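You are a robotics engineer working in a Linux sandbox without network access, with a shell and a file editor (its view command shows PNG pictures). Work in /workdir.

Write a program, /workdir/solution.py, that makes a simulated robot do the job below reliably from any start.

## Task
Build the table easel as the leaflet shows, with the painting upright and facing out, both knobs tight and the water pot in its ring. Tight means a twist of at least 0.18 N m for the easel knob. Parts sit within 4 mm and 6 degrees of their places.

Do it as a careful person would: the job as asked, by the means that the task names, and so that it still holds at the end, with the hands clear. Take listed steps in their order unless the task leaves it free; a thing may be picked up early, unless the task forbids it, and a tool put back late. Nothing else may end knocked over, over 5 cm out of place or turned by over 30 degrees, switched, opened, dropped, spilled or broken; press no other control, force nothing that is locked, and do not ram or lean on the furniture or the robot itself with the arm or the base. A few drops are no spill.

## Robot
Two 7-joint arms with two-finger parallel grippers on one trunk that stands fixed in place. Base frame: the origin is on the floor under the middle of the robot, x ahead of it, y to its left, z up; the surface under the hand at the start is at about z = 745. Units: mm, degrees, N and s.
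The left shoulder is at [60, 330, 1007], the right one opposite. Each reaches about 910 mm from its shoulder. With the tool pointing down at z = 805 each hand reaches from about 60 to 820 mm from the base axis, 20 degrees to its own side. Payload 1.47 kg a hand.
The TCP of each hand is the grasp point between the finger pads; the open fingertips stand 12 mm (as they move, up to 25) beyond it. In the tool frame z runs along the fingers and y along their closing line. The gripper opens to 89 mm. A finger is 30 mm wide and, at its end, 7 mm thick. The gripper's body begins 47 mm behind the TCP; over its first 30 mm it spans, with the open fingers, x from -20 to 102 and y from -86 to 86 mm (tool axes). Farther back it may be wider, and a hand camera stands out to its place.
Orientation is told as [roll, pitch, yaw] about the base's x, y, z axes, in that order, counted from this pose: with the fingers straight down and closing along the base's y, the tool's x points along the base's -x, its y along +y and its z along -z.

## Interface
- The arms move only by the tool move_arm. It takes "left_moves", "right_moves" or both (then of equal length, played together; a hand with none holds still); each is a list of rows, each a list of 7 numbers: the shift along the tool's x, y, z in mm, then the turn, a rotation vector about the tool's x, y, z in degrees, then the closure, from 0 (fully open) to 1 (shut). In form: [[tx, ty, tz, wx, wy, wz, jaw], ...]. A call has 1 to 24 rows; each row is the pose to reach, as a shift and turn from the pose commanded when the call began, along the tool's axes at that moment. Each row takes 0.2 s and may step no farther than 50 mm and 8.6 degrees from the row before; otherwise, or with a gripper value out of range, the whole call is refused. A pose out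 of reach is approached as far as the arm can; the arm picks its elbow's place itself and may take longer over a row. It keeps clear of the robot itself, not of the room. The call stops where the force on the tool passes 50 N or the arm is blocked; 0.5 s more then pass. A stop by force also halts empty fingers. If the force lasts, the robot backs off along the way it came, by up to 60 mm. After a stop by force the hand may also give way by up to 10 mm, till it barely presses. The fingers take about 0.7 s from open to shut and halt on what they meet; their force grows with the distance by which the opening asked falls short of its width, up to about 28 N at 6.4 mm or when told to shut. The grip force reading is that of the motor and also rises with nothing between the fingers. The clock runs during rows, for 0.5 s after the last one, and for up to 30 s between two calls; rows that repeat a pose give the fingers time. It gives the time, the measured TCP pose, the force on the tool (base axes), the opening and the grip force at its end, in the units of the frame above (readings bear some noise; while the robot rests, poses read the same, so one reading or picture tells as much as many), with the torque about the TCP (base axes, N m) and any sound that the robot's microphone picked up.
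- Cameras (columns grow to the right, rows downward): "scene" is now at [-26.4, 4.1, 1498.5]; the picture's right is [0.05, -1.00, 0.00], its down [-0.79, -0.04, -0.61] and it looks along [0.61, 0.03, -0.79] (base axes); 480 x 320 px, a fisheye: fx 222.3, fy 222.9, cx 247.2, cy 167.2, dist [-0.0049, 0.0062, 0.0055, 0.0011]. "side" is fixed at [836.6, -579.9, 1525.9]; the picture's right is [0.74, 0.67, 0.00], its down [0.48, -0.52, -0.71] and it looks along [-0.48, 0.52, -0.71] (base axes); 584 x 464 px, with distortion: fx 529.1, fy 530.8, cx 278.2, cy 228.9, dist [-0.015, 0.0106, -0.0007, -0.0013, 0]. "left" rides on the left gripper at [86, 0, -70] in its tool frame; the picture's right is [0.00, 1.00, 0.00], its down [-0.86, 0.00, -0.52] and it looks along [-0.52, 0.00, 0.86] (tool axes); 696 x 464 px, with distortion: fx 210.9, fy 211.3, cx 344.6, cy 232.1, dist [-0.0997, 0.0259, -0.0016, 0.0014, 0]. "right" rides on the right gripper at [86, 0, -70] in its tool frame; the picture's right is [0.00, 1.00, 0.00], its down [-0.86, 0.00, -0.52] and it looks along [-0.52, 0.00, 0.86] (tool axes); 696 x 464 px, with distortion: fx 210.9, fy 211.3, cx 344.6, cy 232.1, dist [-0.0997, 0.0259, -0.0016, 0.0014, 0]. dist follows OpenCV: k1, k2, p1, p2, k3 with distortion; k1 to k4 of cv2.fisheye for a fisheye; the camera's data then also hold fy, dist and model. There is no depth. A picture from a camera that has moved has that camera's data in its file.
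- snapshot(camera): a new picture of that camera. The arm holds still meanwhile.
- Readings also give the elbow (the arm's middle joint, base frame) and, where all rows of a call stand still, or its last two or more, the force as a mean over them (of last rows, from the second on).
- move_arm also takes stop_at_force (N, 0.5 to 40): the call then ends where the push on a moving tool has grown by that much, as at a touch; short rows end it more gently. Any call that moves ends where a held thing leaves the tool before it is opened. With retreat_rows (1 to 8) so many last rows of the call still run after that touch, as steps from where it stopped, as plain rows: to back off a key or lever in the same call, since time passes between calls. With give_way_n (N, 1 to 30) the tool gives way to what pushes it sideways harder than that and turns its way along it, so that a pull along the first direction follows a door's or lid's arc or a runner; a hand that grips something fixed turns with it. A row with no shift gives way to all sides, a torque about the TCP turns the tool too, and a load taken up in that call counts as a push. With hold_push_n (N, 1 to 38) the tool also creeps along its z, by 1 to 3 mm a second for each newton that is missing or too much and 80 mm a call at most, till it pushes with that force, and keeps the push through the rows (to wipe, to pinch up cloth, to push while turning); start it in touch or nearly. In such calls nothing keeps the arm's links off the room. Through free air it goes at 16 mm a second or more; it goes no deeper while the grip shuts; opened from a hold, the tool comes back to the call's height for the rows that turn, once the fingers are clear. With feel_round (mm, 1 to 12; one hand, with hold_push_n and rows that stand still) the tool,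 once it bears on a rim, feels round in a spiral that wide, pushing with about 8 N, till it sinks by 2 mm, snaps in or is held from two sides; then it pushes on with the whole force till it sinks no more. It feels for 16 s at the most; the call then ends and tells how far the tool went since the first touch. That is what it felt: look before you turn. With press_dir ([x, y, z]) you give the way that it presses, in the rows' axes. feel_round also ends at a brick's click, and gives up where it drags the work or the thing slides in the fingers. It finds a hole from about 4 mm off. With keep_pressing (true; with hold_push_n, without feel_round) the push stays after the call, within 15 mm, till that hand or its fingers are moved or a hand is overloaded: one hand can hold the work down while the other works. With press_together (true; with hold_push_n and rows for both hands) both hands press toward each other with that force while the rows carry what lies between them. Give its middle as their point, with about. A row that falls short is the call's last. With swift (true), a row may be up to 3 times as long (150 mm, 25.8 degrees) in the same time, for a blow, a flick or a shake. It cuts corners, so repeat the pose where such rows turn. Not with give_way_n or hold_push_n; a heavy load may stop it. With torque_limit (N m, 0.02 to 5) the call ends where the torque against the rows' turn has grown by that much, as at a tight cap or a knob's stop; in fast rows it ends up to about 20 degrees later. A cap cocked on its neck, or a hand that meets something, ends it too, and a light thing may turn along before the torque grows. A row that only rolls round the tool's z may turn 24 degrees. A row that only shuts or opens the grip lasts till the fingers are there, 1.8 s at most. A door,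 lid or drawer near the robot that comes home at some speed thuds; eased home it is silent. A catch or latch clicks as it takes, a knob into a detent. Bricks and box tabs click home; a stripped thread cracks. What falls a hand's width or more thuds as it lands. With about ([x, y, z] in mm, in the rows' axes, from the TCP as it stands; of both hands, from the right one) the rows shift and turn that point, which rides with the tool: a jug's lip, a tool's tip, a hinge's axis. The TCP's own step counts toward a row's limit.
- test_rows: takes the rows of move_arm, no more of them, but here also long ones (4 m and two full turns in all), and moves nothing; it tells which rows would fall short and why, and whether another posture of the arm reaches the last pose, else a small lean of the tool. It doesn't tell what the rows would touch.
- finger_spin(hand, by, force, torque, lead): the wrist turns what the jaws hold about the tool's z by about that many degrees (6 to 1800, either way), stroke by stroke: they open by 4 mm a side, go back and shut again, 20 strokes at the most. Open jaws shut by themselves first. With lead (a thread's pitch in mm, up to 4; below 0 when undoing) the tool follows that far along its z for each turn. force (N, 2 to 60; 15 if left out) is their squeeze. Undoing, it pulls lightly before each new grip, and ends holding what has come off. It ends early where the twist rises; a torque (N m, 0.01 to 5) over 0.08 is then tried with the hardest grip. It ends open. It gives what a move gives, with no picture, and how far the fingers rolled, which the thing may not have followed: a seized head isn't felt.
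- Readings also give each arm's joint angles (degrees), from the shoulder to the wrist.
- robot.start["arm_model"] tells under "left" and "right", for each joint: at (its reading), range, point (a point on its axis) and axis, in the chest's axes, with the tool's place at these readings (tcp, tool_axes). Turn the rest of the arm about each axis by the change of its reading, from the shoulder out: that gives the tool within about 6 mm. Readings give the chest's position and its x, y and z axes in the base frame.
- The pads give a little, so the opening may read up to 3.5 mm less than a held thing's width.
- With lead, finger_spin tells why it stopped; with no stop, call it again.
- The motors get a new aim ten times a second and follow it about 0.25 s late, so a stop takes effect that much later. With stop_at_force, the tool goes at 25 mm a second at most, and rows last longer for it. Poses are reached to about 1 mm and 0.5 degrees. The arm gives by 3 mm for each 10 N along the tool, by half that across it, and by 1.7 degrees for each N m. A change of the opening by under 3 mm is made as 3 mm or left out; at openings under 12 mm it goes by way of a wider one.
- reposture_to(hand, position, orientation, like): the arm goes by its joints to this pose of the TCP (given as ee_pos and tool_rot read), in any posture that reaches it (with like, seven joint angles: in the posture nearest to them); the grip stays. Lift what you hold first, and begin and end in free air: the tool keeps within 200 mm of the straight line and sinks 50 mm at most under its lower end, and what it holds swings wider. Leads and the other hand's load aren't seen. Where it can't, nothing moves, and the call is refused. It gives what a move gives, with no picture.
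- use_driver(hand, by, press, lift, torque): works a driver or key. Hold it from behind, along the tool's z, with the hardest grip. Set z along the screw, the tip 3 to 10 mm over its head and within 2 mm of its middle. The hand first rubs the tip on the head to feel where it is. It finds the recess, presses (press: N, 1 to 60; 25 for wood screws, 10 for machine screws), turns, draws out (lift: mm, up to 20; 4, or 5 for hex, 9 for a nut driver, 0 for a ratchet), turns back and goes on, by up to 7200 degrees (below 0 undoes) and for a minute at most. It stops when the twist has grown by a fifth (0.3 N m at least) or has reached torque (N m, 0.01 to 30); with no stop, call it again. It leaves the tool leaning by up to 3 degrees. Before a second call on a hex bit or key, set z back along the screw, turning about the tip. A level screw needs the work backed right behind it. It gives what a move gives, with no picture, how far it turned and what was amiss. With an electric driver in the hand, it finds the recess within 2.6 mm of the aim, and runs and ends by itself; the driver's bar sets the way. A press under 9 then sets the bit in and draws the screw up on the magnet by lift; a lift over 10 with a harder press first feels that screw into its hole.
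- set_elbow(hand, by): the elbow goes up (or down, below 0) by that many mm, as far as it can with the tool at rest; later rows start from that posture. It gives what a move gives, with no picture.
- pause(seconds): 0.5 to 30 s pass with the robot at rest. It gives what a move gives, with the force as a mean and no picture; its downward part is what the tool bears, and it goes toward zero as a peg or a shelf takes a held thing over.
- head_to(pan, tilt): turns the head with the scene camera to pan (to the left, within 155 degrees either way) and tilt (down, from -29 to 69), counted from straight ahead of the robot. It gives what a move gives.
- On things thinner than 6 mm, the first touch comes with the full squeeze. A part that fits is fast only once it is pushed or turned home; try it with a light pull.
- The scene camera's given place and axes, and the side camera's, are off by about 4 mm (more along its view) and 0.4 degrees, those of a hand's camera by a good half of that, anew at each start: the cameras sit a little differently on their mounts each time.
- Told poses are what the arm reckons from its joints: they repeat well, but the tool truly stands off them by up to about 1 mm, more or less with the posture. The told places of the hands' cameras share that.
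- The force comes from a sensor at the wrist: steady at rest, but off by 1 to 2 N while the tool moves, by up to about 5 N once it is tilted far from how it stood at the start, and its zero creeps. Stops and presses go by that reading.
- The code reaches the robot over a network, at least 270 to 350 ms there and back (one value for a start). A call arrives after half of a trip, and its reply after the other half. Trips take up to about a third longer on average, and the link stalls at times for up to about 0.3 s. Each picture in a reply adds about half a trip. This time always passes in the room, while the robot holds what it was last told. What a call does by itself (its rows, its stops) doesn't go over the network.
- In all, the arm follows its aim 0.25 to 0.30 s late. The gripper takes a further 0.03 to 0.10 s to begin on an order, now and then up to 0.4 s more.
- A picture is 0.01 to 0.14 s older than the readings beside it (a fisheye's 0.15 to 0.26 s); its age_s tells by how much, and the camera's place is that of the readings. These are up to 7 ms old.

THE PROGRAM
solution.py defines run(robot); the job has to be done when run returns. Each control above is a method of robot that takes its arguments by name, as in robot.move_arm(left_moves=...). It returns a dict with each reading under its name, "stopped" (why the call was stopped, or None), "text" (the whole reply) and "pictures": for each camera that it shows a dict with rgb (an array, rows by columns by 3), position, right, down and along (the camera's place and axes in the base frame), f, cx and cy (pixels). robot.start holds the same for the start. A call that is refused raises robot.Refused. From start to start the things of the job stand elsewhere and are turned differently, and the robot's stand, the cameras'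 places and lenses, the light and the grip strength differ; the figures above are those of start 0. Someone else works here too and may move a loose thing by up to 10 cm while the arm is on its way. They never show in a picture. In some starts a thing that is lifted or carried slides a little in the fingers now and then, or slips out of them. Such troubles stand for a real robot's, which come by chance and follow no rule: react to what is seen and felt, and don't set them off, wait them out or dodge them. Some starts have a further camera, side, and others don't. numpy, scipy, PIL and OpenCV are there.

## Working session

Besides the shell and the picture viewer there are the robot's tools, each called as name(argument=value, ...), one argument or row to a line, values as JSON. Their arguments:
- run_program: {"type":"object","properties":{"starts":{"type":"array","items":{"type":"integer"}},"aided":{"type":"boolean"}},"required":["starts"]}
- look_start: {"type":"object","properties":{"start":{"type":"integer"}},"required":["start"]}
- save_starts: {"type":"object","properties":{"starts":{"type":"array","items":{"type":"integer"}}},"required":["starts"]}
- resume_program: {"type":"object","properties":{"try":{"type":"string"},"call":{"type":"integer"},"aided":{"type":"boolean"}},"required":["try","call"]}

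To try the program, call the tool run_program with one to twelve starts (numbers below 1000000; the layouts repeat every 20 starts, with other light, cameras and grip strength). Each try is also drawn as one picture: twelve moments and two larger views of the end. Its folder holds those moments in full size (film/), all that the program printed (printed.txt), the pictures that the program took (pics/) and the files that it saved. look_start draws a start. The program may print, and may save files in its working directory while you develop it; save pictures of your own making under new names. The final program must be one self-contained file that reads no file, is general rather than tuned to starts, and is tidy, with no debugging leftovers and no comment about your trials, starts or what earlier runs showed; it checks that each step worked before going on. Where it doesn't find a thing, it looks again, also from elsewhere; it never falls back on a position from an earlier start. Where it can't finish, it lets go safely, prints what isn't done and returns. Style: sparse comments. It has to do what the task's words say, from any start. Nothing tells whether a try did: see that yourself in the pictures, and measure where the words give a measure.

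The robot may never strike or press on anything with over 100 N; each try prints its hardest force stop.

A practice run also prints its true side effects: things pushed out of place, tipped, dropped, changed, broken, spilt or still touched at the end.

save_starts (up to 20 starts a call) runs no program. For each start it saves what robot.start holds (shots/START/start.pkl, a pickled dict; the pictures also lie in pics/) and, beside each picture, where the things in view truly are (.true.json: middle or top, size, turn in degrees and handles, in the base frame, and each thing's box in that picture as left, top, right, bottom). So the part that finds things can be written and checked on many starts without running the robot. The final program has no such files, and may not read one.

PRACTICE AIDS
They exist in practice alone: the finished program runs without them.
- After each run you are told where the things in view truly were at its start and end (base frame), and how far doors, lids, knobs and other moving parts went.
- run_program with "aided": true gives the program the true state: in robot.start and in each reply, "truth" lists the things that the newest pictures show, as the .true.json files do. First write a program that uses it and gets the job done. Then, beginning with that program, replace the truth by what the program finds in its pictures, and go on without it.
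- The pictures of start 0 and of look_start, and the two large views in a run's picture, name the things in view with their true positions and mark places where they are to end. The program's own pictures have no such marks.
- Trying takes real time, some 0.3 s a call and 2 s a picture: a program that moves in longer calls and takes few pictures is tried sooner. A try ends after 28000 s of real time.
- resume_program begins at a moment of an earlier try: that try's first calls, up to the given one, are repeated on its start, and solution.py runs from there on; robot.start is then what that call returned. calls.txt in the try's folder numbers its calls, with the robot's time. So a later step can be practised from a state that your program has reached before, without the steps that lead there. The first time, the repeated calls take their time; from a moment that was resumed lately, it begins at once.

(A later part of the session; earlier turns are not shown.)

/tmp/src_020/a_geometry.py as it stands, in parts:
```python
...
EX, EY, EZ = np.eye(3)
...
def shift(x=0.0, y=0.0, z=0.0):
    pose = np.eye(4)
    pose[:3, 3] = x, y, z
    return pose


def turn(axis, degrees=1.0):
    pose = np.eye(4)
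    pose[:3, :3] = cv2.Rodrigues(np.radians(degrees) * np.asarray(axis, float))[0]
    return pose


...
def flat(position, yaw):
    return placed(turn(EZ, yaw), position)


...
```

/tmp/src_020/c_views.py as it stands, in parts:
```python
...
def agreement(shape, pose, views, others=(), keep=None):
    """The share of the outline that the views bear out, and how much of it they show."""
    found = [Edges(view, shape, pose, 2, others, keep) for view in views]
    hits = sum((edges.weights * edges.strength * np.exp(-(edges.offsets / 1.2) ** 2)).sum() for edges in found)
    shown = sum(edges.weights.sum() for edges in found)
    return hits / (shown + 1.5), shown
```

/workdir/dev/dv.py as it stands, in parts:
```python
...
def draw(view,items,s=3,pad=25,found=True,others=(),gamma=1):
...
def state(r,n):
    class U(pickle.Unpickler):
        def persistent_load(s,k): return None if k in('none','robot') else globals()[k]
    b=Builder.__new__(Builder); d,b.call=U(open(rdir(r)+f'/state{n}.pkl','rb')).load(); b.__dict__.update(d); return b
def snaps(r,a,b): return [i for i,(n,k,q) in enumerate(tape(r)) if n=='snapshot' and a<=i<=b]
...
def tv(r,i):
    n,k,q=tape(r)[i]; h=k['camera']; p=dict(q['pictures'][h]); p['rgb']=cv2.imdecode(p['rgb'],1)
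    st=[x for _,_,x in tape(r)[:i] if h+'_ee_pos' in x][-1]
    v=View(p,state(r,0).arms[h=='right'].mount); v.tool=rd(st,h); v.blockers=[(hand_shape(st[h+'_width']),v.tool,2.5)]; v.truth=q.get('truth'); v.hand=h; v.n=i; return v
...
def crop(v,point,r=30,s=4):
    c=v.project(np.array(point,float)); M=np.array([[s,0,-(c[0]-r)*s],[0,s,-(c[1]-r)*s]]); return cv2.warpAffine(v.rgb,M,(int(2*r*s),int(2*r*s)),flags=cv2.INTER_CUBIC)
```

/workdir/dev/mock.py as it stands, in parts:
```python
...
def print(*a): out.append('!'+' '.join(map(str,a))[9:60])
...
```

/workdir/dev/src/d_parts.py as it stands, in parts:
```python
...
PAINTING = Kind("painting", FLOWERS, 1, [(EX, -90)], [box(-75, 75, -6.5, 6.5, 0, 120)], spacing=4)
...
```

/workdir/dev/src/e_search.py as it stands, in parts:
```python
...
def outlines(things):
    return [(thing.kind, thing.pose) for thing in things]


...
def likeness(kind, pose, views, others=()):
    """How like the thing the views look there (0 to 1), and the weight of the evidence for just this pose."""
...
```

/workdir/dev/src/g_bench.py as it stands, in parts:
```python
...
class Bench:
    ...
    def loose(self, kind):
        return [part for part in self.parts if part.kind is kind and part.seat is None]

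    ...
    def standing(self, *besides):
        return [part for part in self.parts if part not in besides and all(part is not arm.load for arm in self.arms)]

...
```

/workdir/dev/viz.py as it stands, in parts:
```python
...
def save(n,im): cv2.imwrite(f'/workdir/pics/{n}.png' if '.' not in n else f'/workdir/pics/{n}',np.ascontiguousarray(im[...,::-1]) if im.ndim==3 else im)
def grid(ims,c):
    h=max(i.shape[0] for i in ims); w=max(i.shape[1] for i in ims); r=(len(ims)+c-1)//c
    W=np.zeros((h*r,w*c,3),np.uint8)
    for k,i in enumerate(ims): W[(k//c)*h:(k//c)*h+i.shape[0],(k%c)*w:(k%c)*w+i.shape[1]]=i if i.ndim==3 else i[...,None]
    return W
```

```bash
cd /workdir
grep -E "CALIB|BASE" runs/021_start50/log.txt | cut -c1-150 | head -8; ./lg 21_53 240 302 M | grep -v -E "PLAN|set_"| cut -c1-140; cd dev; cat > t.py <<'E'
from dv import *
r='21_50'; b=state(r,5); p=b.loose(PAINTING)[0]; others=outlines(b.standing(p))
ims=[]
for i in snaps(r,194,206):
    v=tv(r,i); T=flat([431,90,874],119)@turn(EX,-4)@shift(z=-60)
    ims.append(draw(v,[(PAINTING,T)],430,30,others=others)); print(i,likeness(PAINTING,T,[v],others),agreement(PAINTING,T,[v],others))
r='21_53'; v=tv(r,snaps(r,243,246)[-1]); ims.append(crop(v,[505,-43,767],105,2))
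save('ov',grid(ims,3))
E
python3 t.py
```

```text
[33 71s] CALIB right [-0.8  2.7 -0.9][-0.3  0.   0. ] base [428.5  86.6 757.8] y118.5 t0.0 m0.61 TRUE d[ 0.5  0.6 -1.2] y119.0 t0
[45 103s] CALIB left [-0.8  2.9 -2.1][-0.1  0.1  0.1] base [428.5  86.9 760.1] y118.5 t0.0 m0.61 TRUE d[0.5 0.9 1.1] y119.0 t0
[59 135s] BASE True [-0.3 -0.3  0. ][-0.  -0.  -0.1] 0.73 239 TRUE d[0.9 0.8 1.1] y119.0 t0
[69 154s] BASE True [0.1 0.1 0. ][ 0. -0. -0.] 0.74 476 TRUE d[0.9 0.8 1.1] y119.0 t0
[83 180s] BASE True [-0.1  0.3  0.1][-0.  -0.   0.1] 0.81 233 TRUE d[0.7 0.6 1.2] y119.0 t0
[93 198s] BASE True [ 0.1 -0.2  0.1][-0. -0. -0.] 0.78 389 TRUE d[0.8 0.7 1.3] y119.0 t0
[111 229s] BASE True [-0.1 -0.   0. ][-0.  -0.  -0.1] 0.71 571 TRUE d[0.9 0.6 1.3] y119.0 t0
[119 242s] BASE True [ 0.1 -0.1 -0. ][-0. -0. -0.] 0.74 426 TRUE d[0.9 0.8 1.2] y119.0 t0
240 r 10 [493.9 -146.2 1056.6] [-6.3 3.5 -116.8] w 26 
240 DROP clamp bar [479.9 -137.6 1030.8]
241 r 4 [493.5 -145.8 1056.2] [-6.3 3.5 -116.8] w 31.2 
242 r 1 [493.5 -145.7 1056.2] [-6.3 3.5 -116.8] w 0 
242 !! Held up: the clamp bar slipped out of the fingers.
243 r 4 [524.4 -159.1 937.9] [0 0 -116.7] w 0 
245 r 4 [420.8 -141.6 937.5] [0.1 0.1 -116.7] w 0 
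246 LOCATE [120.2 27.3 2.5] clamp bar [599.7 -109.7 775.4] y161.8 t5.1 m0.48 TRUE d[-0.3 0.3 -1.6] y-19 t117
247 r 14 [584.1 -155.9 940.4] [-0.1 0.1 161.7] w 0 
249 r 4 [587.5 -53.1 939.8] [0.1 0.1 161.7] w 0 
250 LOCATE [0 0 0] clamp bar [599.7 -109.7 775.4] y161.8 t5.1 m0.00 TRUE d[-0.3 0.3 -1.6] y-19 t117
250 !! Held up: the clamp bar is no longer where it was.
251 r 18 [250.1 -530.3 1060.9] [-0.3 0.2 179.9] w 0 
252 l 6 [345.2 376.1 1045.1] [0 0.1 179.9] w 88.8 
254 l 4 [474.3 414 1046.1] [-0.1 0.2 179.9] w 88.8 
256 l 10 [535.9 106.7 1044.4] [-0.1 0 -180] w 88.8 
258 l 8 [275.4 153.8 1045] [0.2 -0.2 -180] w 88.8 
260 l 12 [249.8 529.6 1059.2] [0.4 -0.3 -180] w 88.8 
262 r 6 [254.4 -384.9 1045.1] [0.2 0 179.9] w 0 
264 r 10 [554.4 -395.2 1045.7] [0 0.1 179.8] w 0 
266 r 8 [494.7 -174.6 1044.3] [0 0.1 179.8] w 0 
268 r 6 [315.4 -114.9 1045.4] [0 -0.1 -179.8] w 0 
269 STOCK clamp bar [599.9 -113.8 773.1] y161.5 t60.2 m0.53 TRUE d[-0.1 -3.8 -3.9] y-19 t117
270 r 10 [582.6 -160.1 938.7] [0.3 -0.3 160.2] w 0 
272 r 4 [588.7 -56.6 937.8] [0 0 160.1] w 0 
273 LOCATE [-78.6 176.7 10.7] clamp bar [521.4 62.9 783.8] y79 t66.6 m0.56 TRUE d[-78.6 172.9 6.8] y-19 t117
274 r 18 [250.3 -529.7 1059.7] [0.2 -0.2 179.9] w 0 
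275 l 22 [571.6 55.3 949.4] [0.1 0.1 -97.8] w 88.8 
277 l 9 [467.7 39 979] [0.1 0.1 -97.8] w 88.8 
278 LOCATE [0 0 0] clamp bar [521.4 62.9 783.8] y79 t66.6 m0.00 TRUE d[-78.6 172.9 6.8] y-19 t117
278 !! Held up: the clamp bar is no longer where it was.
279 l 16 [435.9 285.4 1044.6] [-0.1 -0.1 179.9] w 88.8 
281 l 4 [564.9 324.4 1045.1] [-0.1 -0.1 -180] w 88.8 
283 l 10 [624.4 14.2 1045] [-0.2 -0.2 -180] w 88.8 
285 l 8 [365 65.4 1045.1] [0.3 0 -180] w 88.8 
287 l 14 [250.9 530 1059] [0.3 -0.1 -180] w 88.8 
289 r 8 [344.5 -295.1 1044.5] [-0.1 -0.1 180] w 0 
291 r 10 [644.2 -304.2 1045.9] [-0.1 -0.1 180] w 0 
293 r 8 [585.3 -84.7 1045.7] [0 0 180] w 0 
295 r 6 [404.3 -24.8 1044.9] [-0.1 0.1 179.9] w 0 
296 STOCK clamp bar [600.1 -108.5 776.6] y-18.5 t119.6 m0.54 TRUE d[0.1 1.5 -0.4] y-19 t117
297 r 8 [583.4 -156 941] [0.2 -0.1 160.3] w 0 
299 r 4 [589 -50.8 941.6] [0.3 0 160.3] w 0 
300 LOCATE [0 0 0] clamp bar [600.1 -108.5 776.6] y-18.5 t119.6 m0.00 TRUE d[0.1 1.5 -0.4] y-19 t117
300 !! Held up: the clamp bar is no longer where it was.
301 r 18 [250.2 -529.4 1058.8] [-0.2 0 179.9] w 0 
196 (np.float64(0.12470076560549809), np.float64(-14.974390353359768)) (np.float64(0.3930415025522214), np.float64(112.66193722028112))
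198 (np.float64(0.14973145475626254), np.float64(14.400966414751249)) (np.float64(0.1754451319004175), np.float64(97.3850444294163))
202 (np.float64(0.2077216685971119), np.float64(6.3095553056308145)) (np.float64(0.45817827245134746), np.float64(86.74630216315212))
204 (np.float64(0.1888171268537179), np.float64(11.006478848775041)) (np.float64(0.2550212560990945), np.float64(133.62527072534))
206 (np.float64(0.15096257908929894), np.float64(-8.569531909391573)) (np.float64(0.3915843167063942), np.float64(101.82660182041116))
```

View /workdir/pics/ov.png

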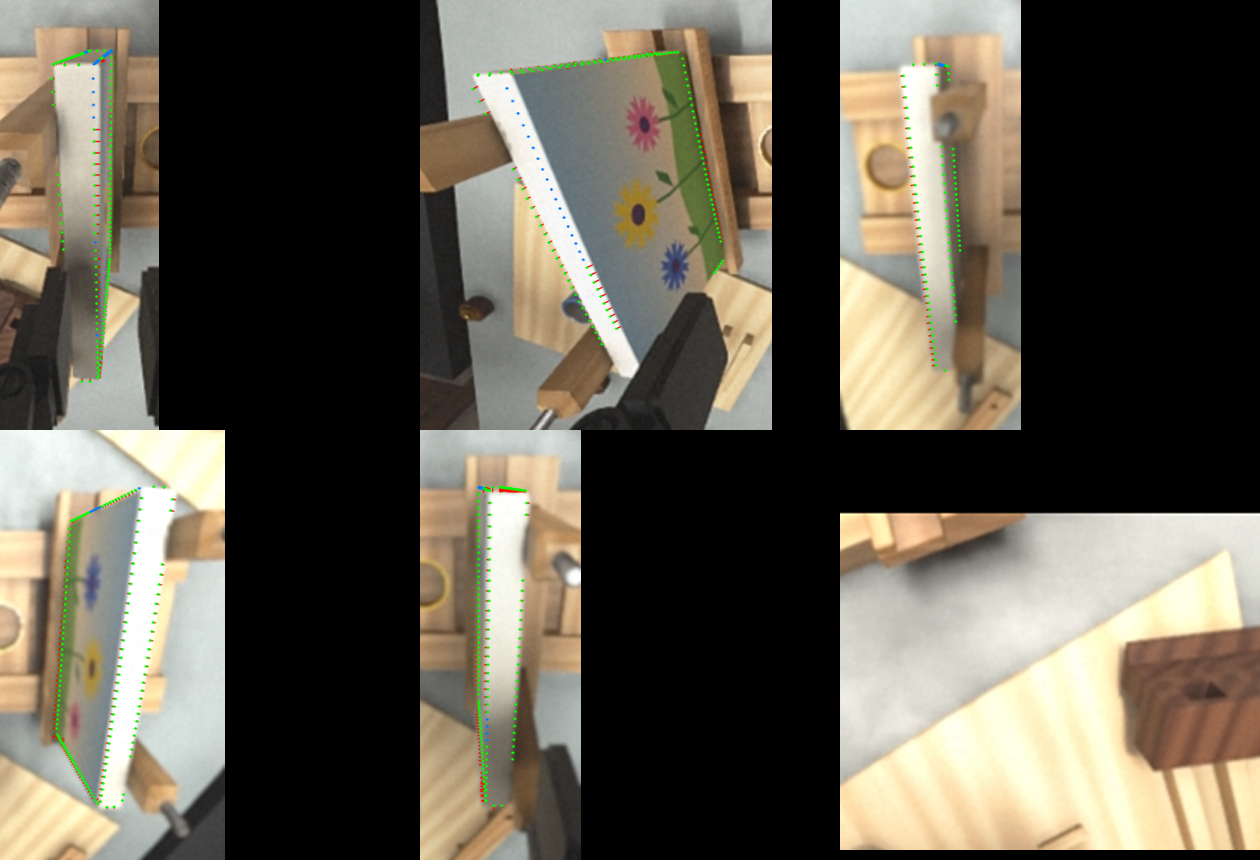

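```bash
cd /workdir; ls; ls dev dev/src; wc -l dev/src/*; cat dev/mk.sh; cat lg; cat dev/ed.py
```

```text
__pycache__
dev
lg
pics
runs
shots
solution.py
start0
tr.py
dev:
c_parts_old.py
dv.py
e1.py
e2.py
e3.py
e4.py
e5.py
e6.py
e7.py
e8.py
ed.py
ex.py
lib0.py
m1.txt
m2.txt
meas.py
mk.sh
mock.py
mock2.py
mock3.py
p1.py
src
t.py
t1.py
t10.py
t11.py
t12.py
t2.py
t3.py
t4.py
t5.py
t6.py
t7.py
t8.py
t9.py
trace.py
viz.py
x1.py

dev/src:
a_geometry.py
b_shapes.py
c_views.py
d_parts.py
e_search.py
f_arm.py
g_bench.py
h_handling.py
i_steps.py
  129 dev/src/a_geometry.py
  156 dev/src/b_shapes.py
  203 dev/src/c_views.py
   92 dev/src/d_parts.py
  235 dev/src/e_search.py
  198 dev/src/f_arm.py
  256 dev/src/g_bench.py
  218 dev/src/h_handling.py
  260 dev/src/i_steps.py
 1747 total
#!/bin/bash
# mk.sh            -> final;   mk.sh 'STOP=3' -> with harness and extra line(s)
cd /workdir/dev; if [ -n "$1" ]; then (cat src/*.py trace.py; echo "$1") > ../solution.py; else cat src/*.py > ../solution.py; fi; python3 -m py_compile ../solution.py
#!/usr/bin/env python3
# lg RUN from to [m]  : compact log between calls; m = leave out plain moves
import sys,re,glob
r,s=sys.argv[1].split('_'); a,b=int(sys.argv[2]),int(sys.argv[3]); o=sys.argv[4] if len(sys.argv)>4 else ''
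for l in open(f'/workdir/runs/{int(r):03d}_start{s}/log.txt'):
    m=re.match(r'\[(\d+) \d+s\]\s*(.*)',l)
    if not m: continue
    n,t=int(m[1]),m[2]
    if n>b: break
    if n<a or ('m' in o and ' move ' in t and ('{' not in t or 'M' in o)): continue
    t=re.sub(r'\[\s+','[',t); t=re.sub(r'\s+\]',']',t); t=re.sub(r'\s+',' ',t); t=re.sub(r'\.0?(?=[ \]])','',t)
    t=t.replace(' move','').replace("{'stop_a': ",'{').replace("{'torque': ",'{T').replace('-0 ','0 ')
    if 'j' not in o: t=re.sub(r' J \[.*?\]','',t)
    if 'f' not in o: t=re.sub(r' F \[.*?\] Mz \S+','',t)
    print(n,t[:190])
def ed(f,*pairs):
    f='/workdir/dev/'+(f if '.' in f else __import__('glob').glob(f'/workdir/dev/src/{f}_*.py')[0][13:]); s=open(f).read()
    for a,b in zip(pairs[::2],pairs[1::2]):
        if isinstance(a,tuple):
            i=s.index(a[0]); j=s.index(a[1],i+1) if a[1] else len(s); s=s[:i]+b+s[j:]
        else:
            assert s.count(a)==1,(s.count(a),a); s=s.replace(a,b)
    open(f,'w').write(s)
```

```bash
cd /workdir/dev/src; cat a_*.py b_*.py c_*.py d_*.py
```

```text
"""Builds the table easel: looks with the hand cameras, fits the parts by sight and by feel."""
import collections
import contextlib
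import functools
import itertools

import cv2
import numpy as np
from scipy.optimize import least_squares
from scipy.spatial import KDTree
from scipy.spatial.transform import Rotation

HANDS = ("left", "right")
EX, EY, EZ = np.eye(3)


# ---------------------------------------------------------------- geometry (4 x 4 poses, mm, degrees)

def shift(x=0.0, y=0.0, z=0.0):
    pose = np.eye(4)
    pose[:3, 3] = x, y, z
    return pose


def turn(axis, degrees=1.0):
    pose = np.eye(4)
    pose[:3, :3] = cv2.Rodrigues(np.radians(degrees) * np.asarray(axis, float))[0]
    return pose


def inverse(pose):
    return np.linalg.inv(pose)


def apply(pose, points):
    return np.asarray(points, float) @ pose[:3, :3].T + pose[:3, 3]


def placed(pose, position):
    pose = pose.copy()
    pose[:3, 3] = position
    return pose


def raised(pose, height):
    return shift(z=height) @ pose


def flat(position, yaw):
    return placed(turn(EZ, yaw), position)


def dot(a, b):
    return np.einsum("...i,...i", a, b)


def length(vectors):
    return np.sqrt(dot(vectors, vectors))


def unit(vectors):
    return vectors / np.maximum(length(vectors), 1e-9)[..., None]


def across(vectors, axes):
    """The directions that the vectors have square to the axes."""
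    return unit(vectors - dot(vectors, axes)[..., None] * axes)


def wrap(angle, period=360.0):
    return (angle + period / 2) % period - period / 2


def heading(vector):
    return np.degrees(np.arctan2(vector[1], vector[0]))


def yaw_of(pose):
    return heading(pose[:3, 0])


def tilt_of(pose):
    return np.degrees(np.arccos(np.clip(pose[2, 2], -1, 1)))


def turn_vector(pose):
    return Rotation.from_matrix(pose[:3, :3]).as_rotvec(degrees=True)


def distance(a, b):
    return length(a[:3, 3] - b[:3, 3])


def angle_between(a, b):
    return length(turn_vector(inverse(a) @ b))


def blend(a, b, share):
    return placed(a @ turn(turn_vector(inverse(a) @ b), share), a[:3, 3] + share * (b[:3, 3] - a[:3, 3]))


def twist(step):
    return placed(turn(step[3:], np.degrees(1.0)), step[:3])


def untwist(pose):
    return np.r_[pose[:3, 3], np.radians(turn_vector(pose))]


def aligning(a, b):
    """The least turn that takes direction a to direction b."""
    axis = np.cross(a, b)
    return turn(unit(axis), np.degrees(np.arctan2(length(axis), np.dot(a, b))))


def about(point, rotation):
    return shift(*point) @ rotation @ shift(*-np.asarray(point, float))


DOWN = turn(EY, 180)


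def tool_pose(position, yaw, pitch=0.0):
    return flat(position, yaw) @ turn(EY, pitch) @ DOWN


def lean_and_yaw(tool):
    lean = aligning(-EZ, tool[:3, 2])
    return np.r_[turn_vector(lean), yaw_of(inverse(lean) @ tool @ DOWN)]


# ---------------------------------------------------------------- shapes

def box(x0, x1, y0, y1, z0, z1):
    return np.array([[min(x0, x1), min(y0, y1), z0], [max(x0, x1), max(y0, y1), z1]], float)


def pierced(solid, *holes):
    """The boxes that are left of a box when the holes are cut out."""
    pieces = [solid]
    for hole in holes:
        rest = []
        for piece in pieces:
            if (piece[0] >= hole[1]).any() or (piece[1] <= hole[0]).any():
                rest.append(piece)
                continue
            piece = piece.copy()
            for axis, side in itertools.product((2, 1, 0), (0, 1)):
                if piece[0, axis] < hole[side, axis] < piece[1, axis]:
                    rest.append(piece.copy())
                    rest[-1][1 - side, axis] = piece[side, axis] = hole[side, axis]
        pieces = rest
    return pieces


def square(x, y, size, z0=-99.0, z1=999.0):
    return box(x - size / 2, x + size / 2, y - size / 2, y + size / 2, z0, z1)


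def inside(boxes, points):
    return ((points[:, None] > boxes[:, 0]) & (points[:, None] < boxes[:, 1])).all(2).any(1)


def crossing(boxes, points, eye):
    """Which of the sight lines from the points to the eye pass through a box."""
    ray = eye - points
    ray = np.where(np.abs(ray) < 1e-9, 1e-9, ray)
    near, far = 0, 1
    for axis in range(3):
        a, b = ((boxes[:, side, axis, None] - points[:, axis]) / ray[:, axis] for side in (0, 1))
        near, far = np.maximum(near, np.minimum(a, b)), np.minimum(far, np.maximum(a, b))
    return (near < far).any(0)


def lattice(boxes, step):
    """The middles of cells, about a step wide, that fill the boxes."""
    cells = []
    for low, high in boxes:
        counts = np.maximum(np.round((high - low) / step), 1).astype(int)
        cells.append(low + (np.indices(counts).reshape(3, -1).T + 0.5) / counts * (high - low))
    return np.concatenate(cells)


def gap_to(boxes, points):
    """How far each point lies outside the nearest of the boxes."""
    centres, halves = boxes.mean(1).T[..., None], np.ptp(boxes, axis=1).T[..., None] / 2
    beyond = np.abs(points.T[:, None] - centres) - halves
    return (np.sqrt((np.maximum(beyond, 0) ** 2).sum(0)) + np.minimum(beyond.max(0), 0)).min(0)


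class Shape:
    """Boxes, upright cylinders (x, y, radius, z0, z1) and flat rims (x, y, radius, z, facing up or down).

    The last cylinder may end in a dome of the given height. Fillers are boxes that show no edges.
    """

    def __init__(self, boxes=(), cylinders=(), rims=(), dome=0.0, fillers=(), spacing=3.0):
        self.boxes = np.array(boxes, float).reshape(-1, 2, 3)
        self.opaque = np.array(list(boxes) + list(fillers), float).reshape(-1, 2, 3)
        self.cylinders, self.dome, self.spacing = cylinders, dome, spacing
        self.hull = np.array(list(self.opaque) + [square(x, y, 2 * r, a, b) for x, y, r, a, b in cylinders])
        self.hull[-1, 1, 2] += dome
        self.bounds = np.array([self.hull[:, 0].min(0), self.hull[:, 1].max(0)])
        self.middle, self.radius = self.bounds.mean(0), length(np.ptp(self.bounds, axis=0)) / 2
        rims = list(rims) + [(x, y, r, z, up) for x, y, r, a, b in cylinders for z, up in ((a, -1), (b, 1))]
        rims = rims[:-1] if dome else rims
        edges = [self.box_edges(axis) for axis in range(3) if len(self.boxes)] + [self.rim(*rim) for rim in rims]
        self.points, self.tangents, self.outward = (np.concatenate(part) for part in zip(*edges))

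    def lowest(self, pose):
        """The height of the lowest point."""
        corners = [corner for piece in self.opaque for corner in itertools.product(*piece.T)]
        lowest = apply(pose, np.r_[self.points, np.reshape(corners, (-1, 3))])[:, 2].min()
        if self.dome and pose[2, 2] < 0:
            x, y, radius, _, z = self.cylinders[-1]
            lowest = min(lowest, apply(pose, [x, y, z])[2] - length(pose[2, :3] * [radius, radius, self.dome]))
        return lowest

    def box_edges(self, axis):
        u, v = (axis + 1) % 3, (axis + 2) % 3
        quarters = np.zeros((4, 3))
        quarters[:, [u, v]] = list(itertools.product((-1, 1), repeat=2))
        cuts = np.unique(self.boxes[:, :, axis])
        points, outward = [], []
        for line in sorted({(b[i, u], b[j, v]) for b in self.boxes for i in (0, 1) for j in (0, 1)}):
            probes = np.zeros((len(cuts) - 1, 3))
            probes[:, [u, v]], probes[:, axis] = line, (cuts[1:] + cuts[:-1]) / 2
            filled = np.array([inside(self.boxes, probes + 0.01 * q) for q in quarters]).T
            for pattern, run in itertools.groupby(range(len(probes)), lambda i: tuple(filled[i])):
                run = list(run)
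                start, end = cuts[run[0]], cuts[run[-1] + 1]
                if sum(pattern) % 2 and end - start > 3:
                    count = max(1, round((end - start) / self.spacing) - 1)
                    for along in np.linspace(start, end, count + 2)[1:-1]:
                        points.append(np.where(np.arange(3) == axis, along, probes[0]))
                        outward.append(-quarters[list(pattern)].sum(0))
        points = np.reshape(points, (-1, 3))
        return points, np.tile(np.eye(3)[axis], (len(points), 1)), np.reshape(outward, (-1, 3))

    def rim(self, x, y, radius, z, up):
        angles = np.linspace(0, 2 * np.pi, max(12, int(2 * np.pi * radius / self.spacing)), endpoint=False)
        radial = np.c_[np.cos(angles), np.sin(angles), 0 * angles]
        return [x, y, z] + radius * radial, np.cross(EZ, radial), radial + up * EZ

    def hides(self, points, eye, margin=0.0):
        hidden = crossing(self.opaque + [[-margin], [margin]], points, eye)
        ray = eye - points
        ray[np.abs(ray) < 1e-9] = 1e-9
        for x, y, radius, z0, z1 in self.cylinders:
            offset = points[:, :2] - [x, y]
            a, b = (ray[:, :2] ** 2).sum(1), (ray[:, :2] * offset).sum(1)
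            root = np.sqrt(np.maximum(b * b - a * ((offset ** 2).sum(1) - (radius + margin) ** 2), 0))
            ends = np.sort((np.array([[z0 - margin], [z1 + margin]]) - points[:, 2]) / ray[:, 2], axis=0)
            near, far = np.maximum((-b - root) / a, ends[0]), np.minimum((-b + root) / a, ends[1])
            hidden |= (near < far) & (far > 0) & (near < 1)
        return hidden

    def outline(self, eye):
        """Points and tangents of the edges that show from the eye."""
        parts = [(self.points, self.tangents, self.outward)]
        for x, y, radius, z0, z1 in self.cylinders:
            toward = (eye - [x, y, 0]) * [1, 1, 0]
            cosine = radius / max(length(toward), 1e-6)
            if cosine < 0.9:
                heights = np.linspace(z0, z1, max(3, round((z1 - z0) / self.spacing) + 1))[1:-1]
                for side in (-1, 1):
                    radial = cosine * unit(toward) + side * np.sqrt(1 - cosine ** 2) * np.cross(EZ, unit(toward))
                    points = [x, y, 0] + radius * radial + heights[:, None] * EZ
                    parts.append((points, 0 * points + EZ, 0 * points + radial))
        if self.dome:
            parts.append(self.dome_outline(eye))
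        points, tangents, outward = (np.concatenate(part) for part in zip(*parts))
        shown = ~self.hides(points + 0.05 * outward, eye)
        return points[shown], tangents[shown]

    def dome_outline(self, eye):
        x, y, radius, _, z = self.cylinders[-1]
        scale = np.array([radius, radius, self.dome])
        toward = (eye - [x, y, z]) / scale
        depth = min(1 / length(toward), 0.9)
        circle, tangents, _ = self.rim(0, 0, radius, 0, 0)
        facing = aligning(EZ, unit(toward))
        radial = apply(facing, circle / radius * np.sqrt(1 - depth ** 2) + depth * EZ)
        upper = radial[:, 2] > 0
        return ([x, y, z] + radial * scale)[upper], unit(apply(facing, tangents) * scale)[upper], radial[upper]


# ---------------------------------------------------------------- pictures and edge fitting

OAK, WALNUT, PALE, GREY, WHITE, BLUE, YELLOW, GREEN, STEEL = range(9)


def ramp(values, start, end):
    return np.clip((values - start) / (end - start), 0, 1)


class View:
    """A hand camera's picture. mount is a list that holds the camera's present correction."""

    def __init__(self, picture, mount):
        self.mount, self.rgb = mount, picture["rgb"]
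        self.told = placed(np.eye(4), picture["position"])
        axes = np.column_stack([picture[name] for name in ("right", "down", "along")])
        self.told[:3, :3] = Rotation.from_matrix(axes).as_matrix()
        self.focal = np.array([picture["f"], picture.get("fy", picture["f"])])
        self.centre = np.array([picture["cx"], picture["cy"]])
        self.dist = np.array(picture.get("dist", np.zeros(5)), float)
        self.image = cv2.GaussianBlur(64 * self.rgb.astype(np.uint16), (0, 0), 0.6)
        self.blockers = []

    @property
    def pose(self):
        return self.told @ self.mount[0]

    @property
    def eye(self):
        return self.pose[:3, 3]

    def project(self, points):
        local = apply(inverse(self.pose), points)
        depth = np.maximum(local[..., 2], 1e-3)
        x, y = local[..., 0] / depth, local[..., 1] / depth
        k1, k2, p1, p2, k3 = self.dist
        r2 = np.minimum(x * x + y * y, 25)
        scale = 1 + r2 * (k1 + r2 * (k2 + r2 * k3))
        bent = [x * scale + 2 * p1 * x * y + p2 * (r2 + 2 * x * x), y * scale + p1 * (r2 + 2 * y * y) + 2 * p2 * x * y]
        return np.clip(self.centre + self.focal * np.stack(bent, -1), -9000, 9000)

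    def rays(self, pixels):
        bent = (np.reshape(pixels, (-1, 1, 2)) - self.centre) / self.focal
        straight = cv2.undistortPointsIter(bent, np.eye(3), self.dist, None, None, (cv2.TERM_CRITERIA_COUNT, 20, 0))
        return unit(np.c_[straight[:, 0], np.ones(len(bent))]) @ self.pose[:3, :3].T

    def at_height(self, pixels, z):
        rays = self.rays(pixels)
        return self.eye + rays * ((z - self.eye[2]) / rays[:, 2:])

    def sample(self, pixels):
        grid = np.asarray(pixels, np.float32).reshape(len(pixels), -1, 2)
        values = cv2.remap(self.image, grid, None, cv2.INTER_CUBIC, borderMode=cv2.BORDER_REPLICATE)
        return values.reshape(*pixels.shape[:-1], 3) / np.float32(64)

    def shows(self, points, others=()):
        pixels = self.project(points)
        shown = ((pixels > 4) & (pixels < np.array(self.rgb.shape[1::-1]) - 5)).all(-1)
        for shape, pose, margin in self.blockers + [(shape, pose, 1.0) for shape, pose in others]:
            back = inverse(pose)
            shown[shown] = ~shape.hides(apply(back, points[shown]), apply(back, self.eye), margin)
        return shown

    def tones(self):
        """The logarithm of the colours, counted from the table's grey."""
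        pixels = self.image[:len(self.image) // 2:4, ::4].reshape(-1, 3) / 64
        brightness, saturation = pixels.mean(1), np.ptp(pixels, axis=1) / (pixels.max(1) + 1)
        bright = brightness >= 0.5 * np.percentile(brightness, 90)
        saturation[pixels.max(1) > 250] += 0.2
        grey = np.median(pixels[bright & (saturation <= np.percentile(saturation[bright], 30))], axis=0)
        return np.log((self.image / np.float32(64) + 3) / np.float32(grey + 3)).astype(np.float16)

    def colours(self):
        """How well each pixel matches each of the colours from OAK to STEEL, from 0 to 255."""
        red, green, blue = cv2.split(self.tones.astype(np.float32))
        light, warm, sunny = (red + green + blue) / 3, red - green, green - blue
        plain = ramp(np.abs(warm), 0.12, 0.06) * ramp(np.abs(sunny), 0.14, 0.07)
        return cv2.merge([cv2.convertScaleAbs(match, alpha=255) for match in (
            ramp(warm, 0.1, 0.2) * ramp(sunny, 0.12, 0.22) * ramp(sunny, 0.65, 0.5),
            ramp(warm, 0.06, 0.14) * ramp(light, -0.05, -0.3) * ramp(warm - sunny, -0.06, 0.03),
            ramp(sunny, 0.04, 0.12) * ramp(light, -0.25, 0) * ramp(warm, 0.22, 0.16) * ramp(sunny, 0.5, 0.35),
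            plain * ramp(light, -0.7, -0.4),
            plain * ramp(light, 0, 0.2),
            ramp(blue - red, 0.05, 0.25),
            ramp(sunny, 0.4, 0.6) * ramp(warm, -0.08, -0.02),
            ramp(warm, 0.03, -0.05) * ramp(sunny, 0.15, 0.3),
            ramp(np.abs(warm), 0.16, 0.08) * ramp(np.abs(sunny), 0.22, 0.1) * ramp(light, 0.1, -0.25))])

    def match(self, colour, points):
        """How well the picture matches the colour at those of the points that it shows."""
        columns, rows = np.round(self.project(points[self.shows(points)])).astype(int).T
        return self.colours[rows, columns, colour] / 255


def step_between(a, b):
    """How much two colours differ, with tint counted strongly, and how bright they are."""
    change, level = b - a, np.maximum(a + b, 0) / 2 + 12
    tint = change - level * (change.sum(-1) / level.sum(-1))[..., None]
    return np.sqrt((change ** 2).mean(-1) + 6 * (tint ** 2).mean(-1)), level.mean(-1) + 20


class Edges:
    """Where a view shows edges near the outline of a shape at a pose."""

    def __init__(self, view, shape, pose, reach, others=(), keep=None):
        points, tangents = shape.outline(apply(inverse(pose), view.eye))
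        shown = view.shows(apply(pose, points), others)
        points, tangents = points[shown], tangents[shown]
        pixels = view.project(apply(pose, points))
        along = view.project(apply(pose, points + tangents)) - pixels
        normals = unit(along)[:, ::-1] * [1, -1]
        stretch = np.maximum(0.6 * shape.spacing * length(along), 1.0)
        pairs = KDTree(pixels).query_pairs(2 * reach + 5, output_type="ndarray")
        i, j = np.r_[pairs, pairs[:, ::-1]].T
        apart = ((pixels[j] - pixels[i]) * normals[i]).sum(1)
        beside = ((np.abs(((pixels[j] - pixels[i]) * unit(along)[i]).sum(1)) < stretch[j])
                  & (np.abs((normals[i] * normals[j]).sum(1)) > 0.8)
                  & (length(np.cross(points[j] - points[i], tangents[i])) > 1.4))
        above, below = room = np.full((2, len(points)), 99.0)
        np.minimum.at(room, ((apart[beside] < 0).astype(int), i[beside]), np.abs(apart[beside]))
        chosen = (np.maximum(above, below) > 2.5) & (True if keep is None else keep(points))
        self.view, self.points, self.normals = view, points[chosen], normals[chosen]
        self.weights = (np.clip(shape.spacing * length(along) / 3, 0, 1)
                        * np.clip(np.minimum(above, below) / 3.5, 0.4, 1) ** 3)[chosen]
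        self.found, self.offsets, self.strength = pixels[chosen], np.zeros(chosen.sum()), np.zeros(chosen.sum())
        if chosen.any():
            self.search(reach, above[chosen], below[chosen])

    def search(self, reach, above, below):
        steps = np.arange(-np.ceil(reach) - 1.5, np.ceil(reach) + 1.6, 0.5)
        sideways = self.normals[:, ::-1] * [1, -1]
        grid = (self.found[:, None, None] + steps[:, None, None] * self.normals[:, None, None]
                + np.array([-1.3, 0, 1.3])[:, None] * sideways[:, None, None])
        colours = self.view.sample(grid)
        profile = colours.mean(2)
        slope, level = step_between(profile[:, :-2], profile[:, 2:])
        slant = np.sqrt(((colours[:, 2:-2, 2] - colours[:, 2:-2, 0]) ** 2).mean(2)) / 2.6
        before, here, after, steps = slope[:, :-2], slope[:, 1:-1], slope[:, 2:], steps[2:-2]
        contrast = np.maximum(here - slant - 0.7, 0) / level[:, 1:-1]
        strength = contrast ** 2 / (contrast ** 2 + 0.04 ** 2) * ((here >= before) & (here > after))
        own = (steps < np.maximum(0.6 * above, 1.5)[:, None]) & (-steps < np.maximum(0.6 * below, 1.5)[:, None])
        merit = strength * contrast ** 0.3 * np.exp(-(steps / reach) ** 2) * np.where(own, 1, 0.4)
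        best = np.arange(len(merit)), merit.argmax(1)
        bend = np.minimum(before[best] - 2 * here[best] + after[best], -1e-6)
        self.offsets = steps[best[1]] + np.clip(0.25 * (before[best] - after[best]) / bend, -0.3, 0.3)
        self.strength = strength[best]
        self.found = self.found + self.offsets[:, None] * self.normals

    def misses(self, pose):
        """How far each found edge lies from its place (pixels), and how that changes with a shift of its point."""
        world = apply(pose, self.points)
        pixels = self.view.project(world)
        gradient = ((self.view.project(world[:, None] + 0.1 * np.eye(3)) - pixels[:, None]) * self.normals[:, None])
        return ((self.found - pixels) * self.normals).sum(1), world, gradient.sum(2) * 10


def leverage(pose, points, gradient):
    """Gradients by a shift of the points, turned into gradients by a twist of the pose."""
    rotation = pose[:3, :3]
    return np.c_[gradient @ rotation, np.cross(points - pose[:3, 3], gradient) @ rotation]


def slack(mm, degrees):
    return np.r_[np.broadcast_to(mm, 3), np.radians(np.broadcast_to(degrees, 3))]


def fit(shape, pose, views, freedom=slack(20, 20), reaches=(6, 4, 2.5, 1.5), others=(), keep=None):
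    """Moves the pose, as far as its freedom lets it, till the outline lies on edges in the views."""
    prior = pose
    for reach in reaches:
        found = [Edges(view, shape, pose, reach, others, keep) for view in views]
        for _ in range(3):
            normal, pull = np.diag(freedom ** -2.0), -untwist(inverse(prior) @ pose) / freedom ** 2
            for edges in found:
                miss, world, gradient = edges.misses(pose)
                rows = leverage(pose, world, gradient)
                weights = edges.weights * edges.strength / (1 + (miss / (0.4 * reach)) ** 2) ** 2
                normal, pull = normal + rows.T @ (weights[:, None] * rows), pull + rows.T @ (weights * miss)
            pose = pose @ twist(np.linalg.solve(normal, pull))
    return pose


def sweep(shape, poses, views, others=(), keep=None):
    """That one of many poses, all near the first, which lays the outline on the clearest edges."""
    poses, scores = np.asarray(poses), np.zeros(len(poses))
    for edges in (Edges(view, shape, poses[0], 1, others, keep) for view in views):
        if len(edges.points):
            pixels = edges.view.project(edges.points @ poses[:, :3, :3].mT + poses[:, None, :3, 3])
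            slope, level = step_between(*(edges.view.sample(pixels + side * edges.normals) for side in (-1, 1)))
            scores += (slope / (slope + 0.15 * level)) @ edges.weights
    return poses[scores.argmax()]


def agreement(shape, pose, views, others=(), keep=None):
    """The share of the outline that the views bear out, and how much of it they show."""
    found = [Edges(view, shape, pose, 2, others, keep) for view in views]
    hits = sum((edges.weights * edges.strength * np.exp(-(edges.offsets / 1.2) ** 2)).sum() for edges in found)
    shown = sum(edges.weights.sum() for edges in found)
    return hits / (shown + 1.5), shown


# ---------------------------------------------------------------- the kit (origins on the underside, front is -y)

class Kind(Shape):
    """A shape with a name, the number of turns that leave it alike and the other ways in which it may lie.

    paint is its colour throughout, or pairs of a colour and of points just outside its surface.
    """

    def __init__(self, name, paint, fold, tipped, *solids, **details):
        super().__init__(*solids, **details)
        self.name, self.paint, self.fold = name, paint, fold
        self.rests = [np.eye(4)] + [turn(axis, degrees) for axis, degrees in tipped]
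        self.alike = [turn(EZ, 360 * i / fold) for i in range(fold)]
        self.cells = lattice(self.hull, 3 * self.spacing)

    def period(self, pose):
        """The turn about the vertical that leaves it alike, lying so."""
        return 360 / self.fold if abs(pose[2, 2]) > 0.7 else 360

    def painted(self, eye):
        if isinstance(self.paint, int):
            return [(self.paint, self.cells)]
        return [(colour, points[~self.hides(points, eye)]) for colour, points in self.paint]


class Obstacle(Shape):
    """Boxes to keep clear of."""

    def __init__(self, boxes):
        self.hull = self.opaque = np.array(boxes)
        self.bounds, self.cylinders = np.array([self.hull[:, 0].min(0), self.hull[:, 1].max(0)]), ()


class Thing:
    """Something on the table. Once it is built in, seat is its pose on the base."""

    def __init__(self, kind, pose, merit=0.0):
        self.kind, self.pose, self.merit = kind, pose, merit
        self.seat, self.fallen, self.tries, self.failed_grasps = None, False, 0, []

    @property
    def middle(self):
        return apply(self.pose, self.kind.middle)

    def settle(self, pose):
        """Takes on a pose that was seen. A round thing can't rest with a slight lean."""
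        self.pose, axis = pose, pose[:3, 2]
        if self.kind.fold == ROUND and abs(axis[2]) > 0.99:
            self.pose = about(self.middle, aligning(axis, np.sign(axis[2]) * EZ)) @ pose


def circle(radius, z, count=8):
    return np.array([apply(turn(EZ, 360 * i / count), [radius, 0, z]) for i in range(count)])


TABLE, SPAN, SOCKET_Y, RING_Y = 745.0, 55.0, 14.0, -61.0
SIDES, ROUND, SMALL = (-1, 1), 24, 40
HOLES = [square(s * SPAN, 0, 16.5) for s in SIDES]
FLOWERS = [(WHITE, np.linspace([-60, 0, 121], [60, 0, 121], 9)), (GREEN, np.linspace([-60, -8, 23], [60, -8, 23], 9)),
           (BLUE, np.linspace([-60, -8, 114], [60, -8, 114], 9)), (YELLOW, circle(11, -8)[:, [0, 2, 1]] + 82 * EZ)]
ROLLED = [(EX, 90), (EX, -90), (EX, 180)]

BASE = Kind("base", OAK, 1, [],
            [piece for s in SIDES for piece in pierced(box(s * 39, s * 71, -89, 89, 0, 28),
                                                       square(s * SPAN, SOCKET_Y, 15.6, 6))]
            + [box(-39, 39, -89, 89, 0, 6), box(-39, 39, 54, 84, 0, 22), box(-39, 39, -86, -36, 0, 18)],
            rims=[(0, RING_Y, 18, 18.5, 1)], spacing=4)
UPRIGHT = Kind("upright",
               [(OAK, np.concatenate([circle(7.7, z, 4) for z in (80, 120, 160, 200, 208)] + [circle(4.3, 218.2)])),
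                (STEEL, np.concatenate([circle(3.1, z, 6) for z in (221, 227, 233)]))], 4, [(EY, 90)],
               [square(0, 0, 15, 0, 210), square(0, 0, 10, 217.9, 218)], [(0, 0, 2.9, 218, 237)],
               fillers=[square(0, 0, 12.5, 210, 214), square(0, 0, 10, 214, 218)])
STUD = Shape([square(0, 0, 15, 203, 210)], [(0, 0, 2.9, 218, 236.8)], fillers=UPRIGHT.opaque, spacing=1.5)
RISER = Kind("riser", WALNUT, 4, [(EY, 90)], pierced(square(0, 0, 32, 0, 22), square(0, 0, 16.5)), spacing=2)
LEDGE = Kind("ledge", OAK, 1, ROLLED, pierced(box(-90, 90, -13, 18, 0, 24), *HOLES)
             + [box(-90, 90, -38, -13, 0, 12), box(-90, 90, -38, -31, 0, 20)])
PAINTING = Kind("painting", FLOWERS, 1, [(EX, -90)], [box(-75, 75, -6.5, 6.5, 0, 120)], spacing=4)
CLAMP = Kind("clamp bar", WALNUT, 1, ROLLED, pierced(box(-75, 75, -13, 13, 5, 35), *HOLES)
             + [box(-75, 75, -40, -13, 9, 18), box(-75, 75, -40, -35, 0, 18)])
RAIL = Kind("head rail", OAK, 2, [(EX, 90)], [box(-75, 75, -12, 12, 0, 10)],
            rims=[(s * SPAN, 0, 3.75, z, up) for s in SIDES for z, up in ((0, -1), (10, 1))])
KNOB = Kind("knob", [(WALNUT, np.r_[circle(14.2, 12), circle(8, 24), circle(12, 3.8)]), (YELLOW, circle(6.5, -0.2, 12))],
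            ROUND, [(EY, 90), (EY, 180)], cylinders=[(0, 0, 9, 0, 4), (0, 0, 14, 4, 19)],
            rims=[(0, 0, 3.8, 0, -1)], dome=6, spacing=2)
POT = Kind("water pot", [(BLUE, np.r_[circle(17.2, 10), circle(17.2, 26), circle(16, 36.2), circle(9, -0.2)])],
           ROUND, [(EY, 90), (EY, 180)], cylinders=[(0, 0, 17, 0, 36)], rims=[(0, 0, 14.5, 36, 1)])
BOARD = Kind("board", PALE, 2, [], [box(-120, 120, -150, 150, 0, 8)], spacing=10)
LEAFLET = Obstacle([box(-235, 235, -10, 305, -200, 10)])
HOLDER = Obstacle([box(-60, 60, -17.5, 17.5, 0, 25)])
SLOT = Obstacle([box(-56, 56, s * 9, s * 17, 0, 18) for s in SIDES])
```

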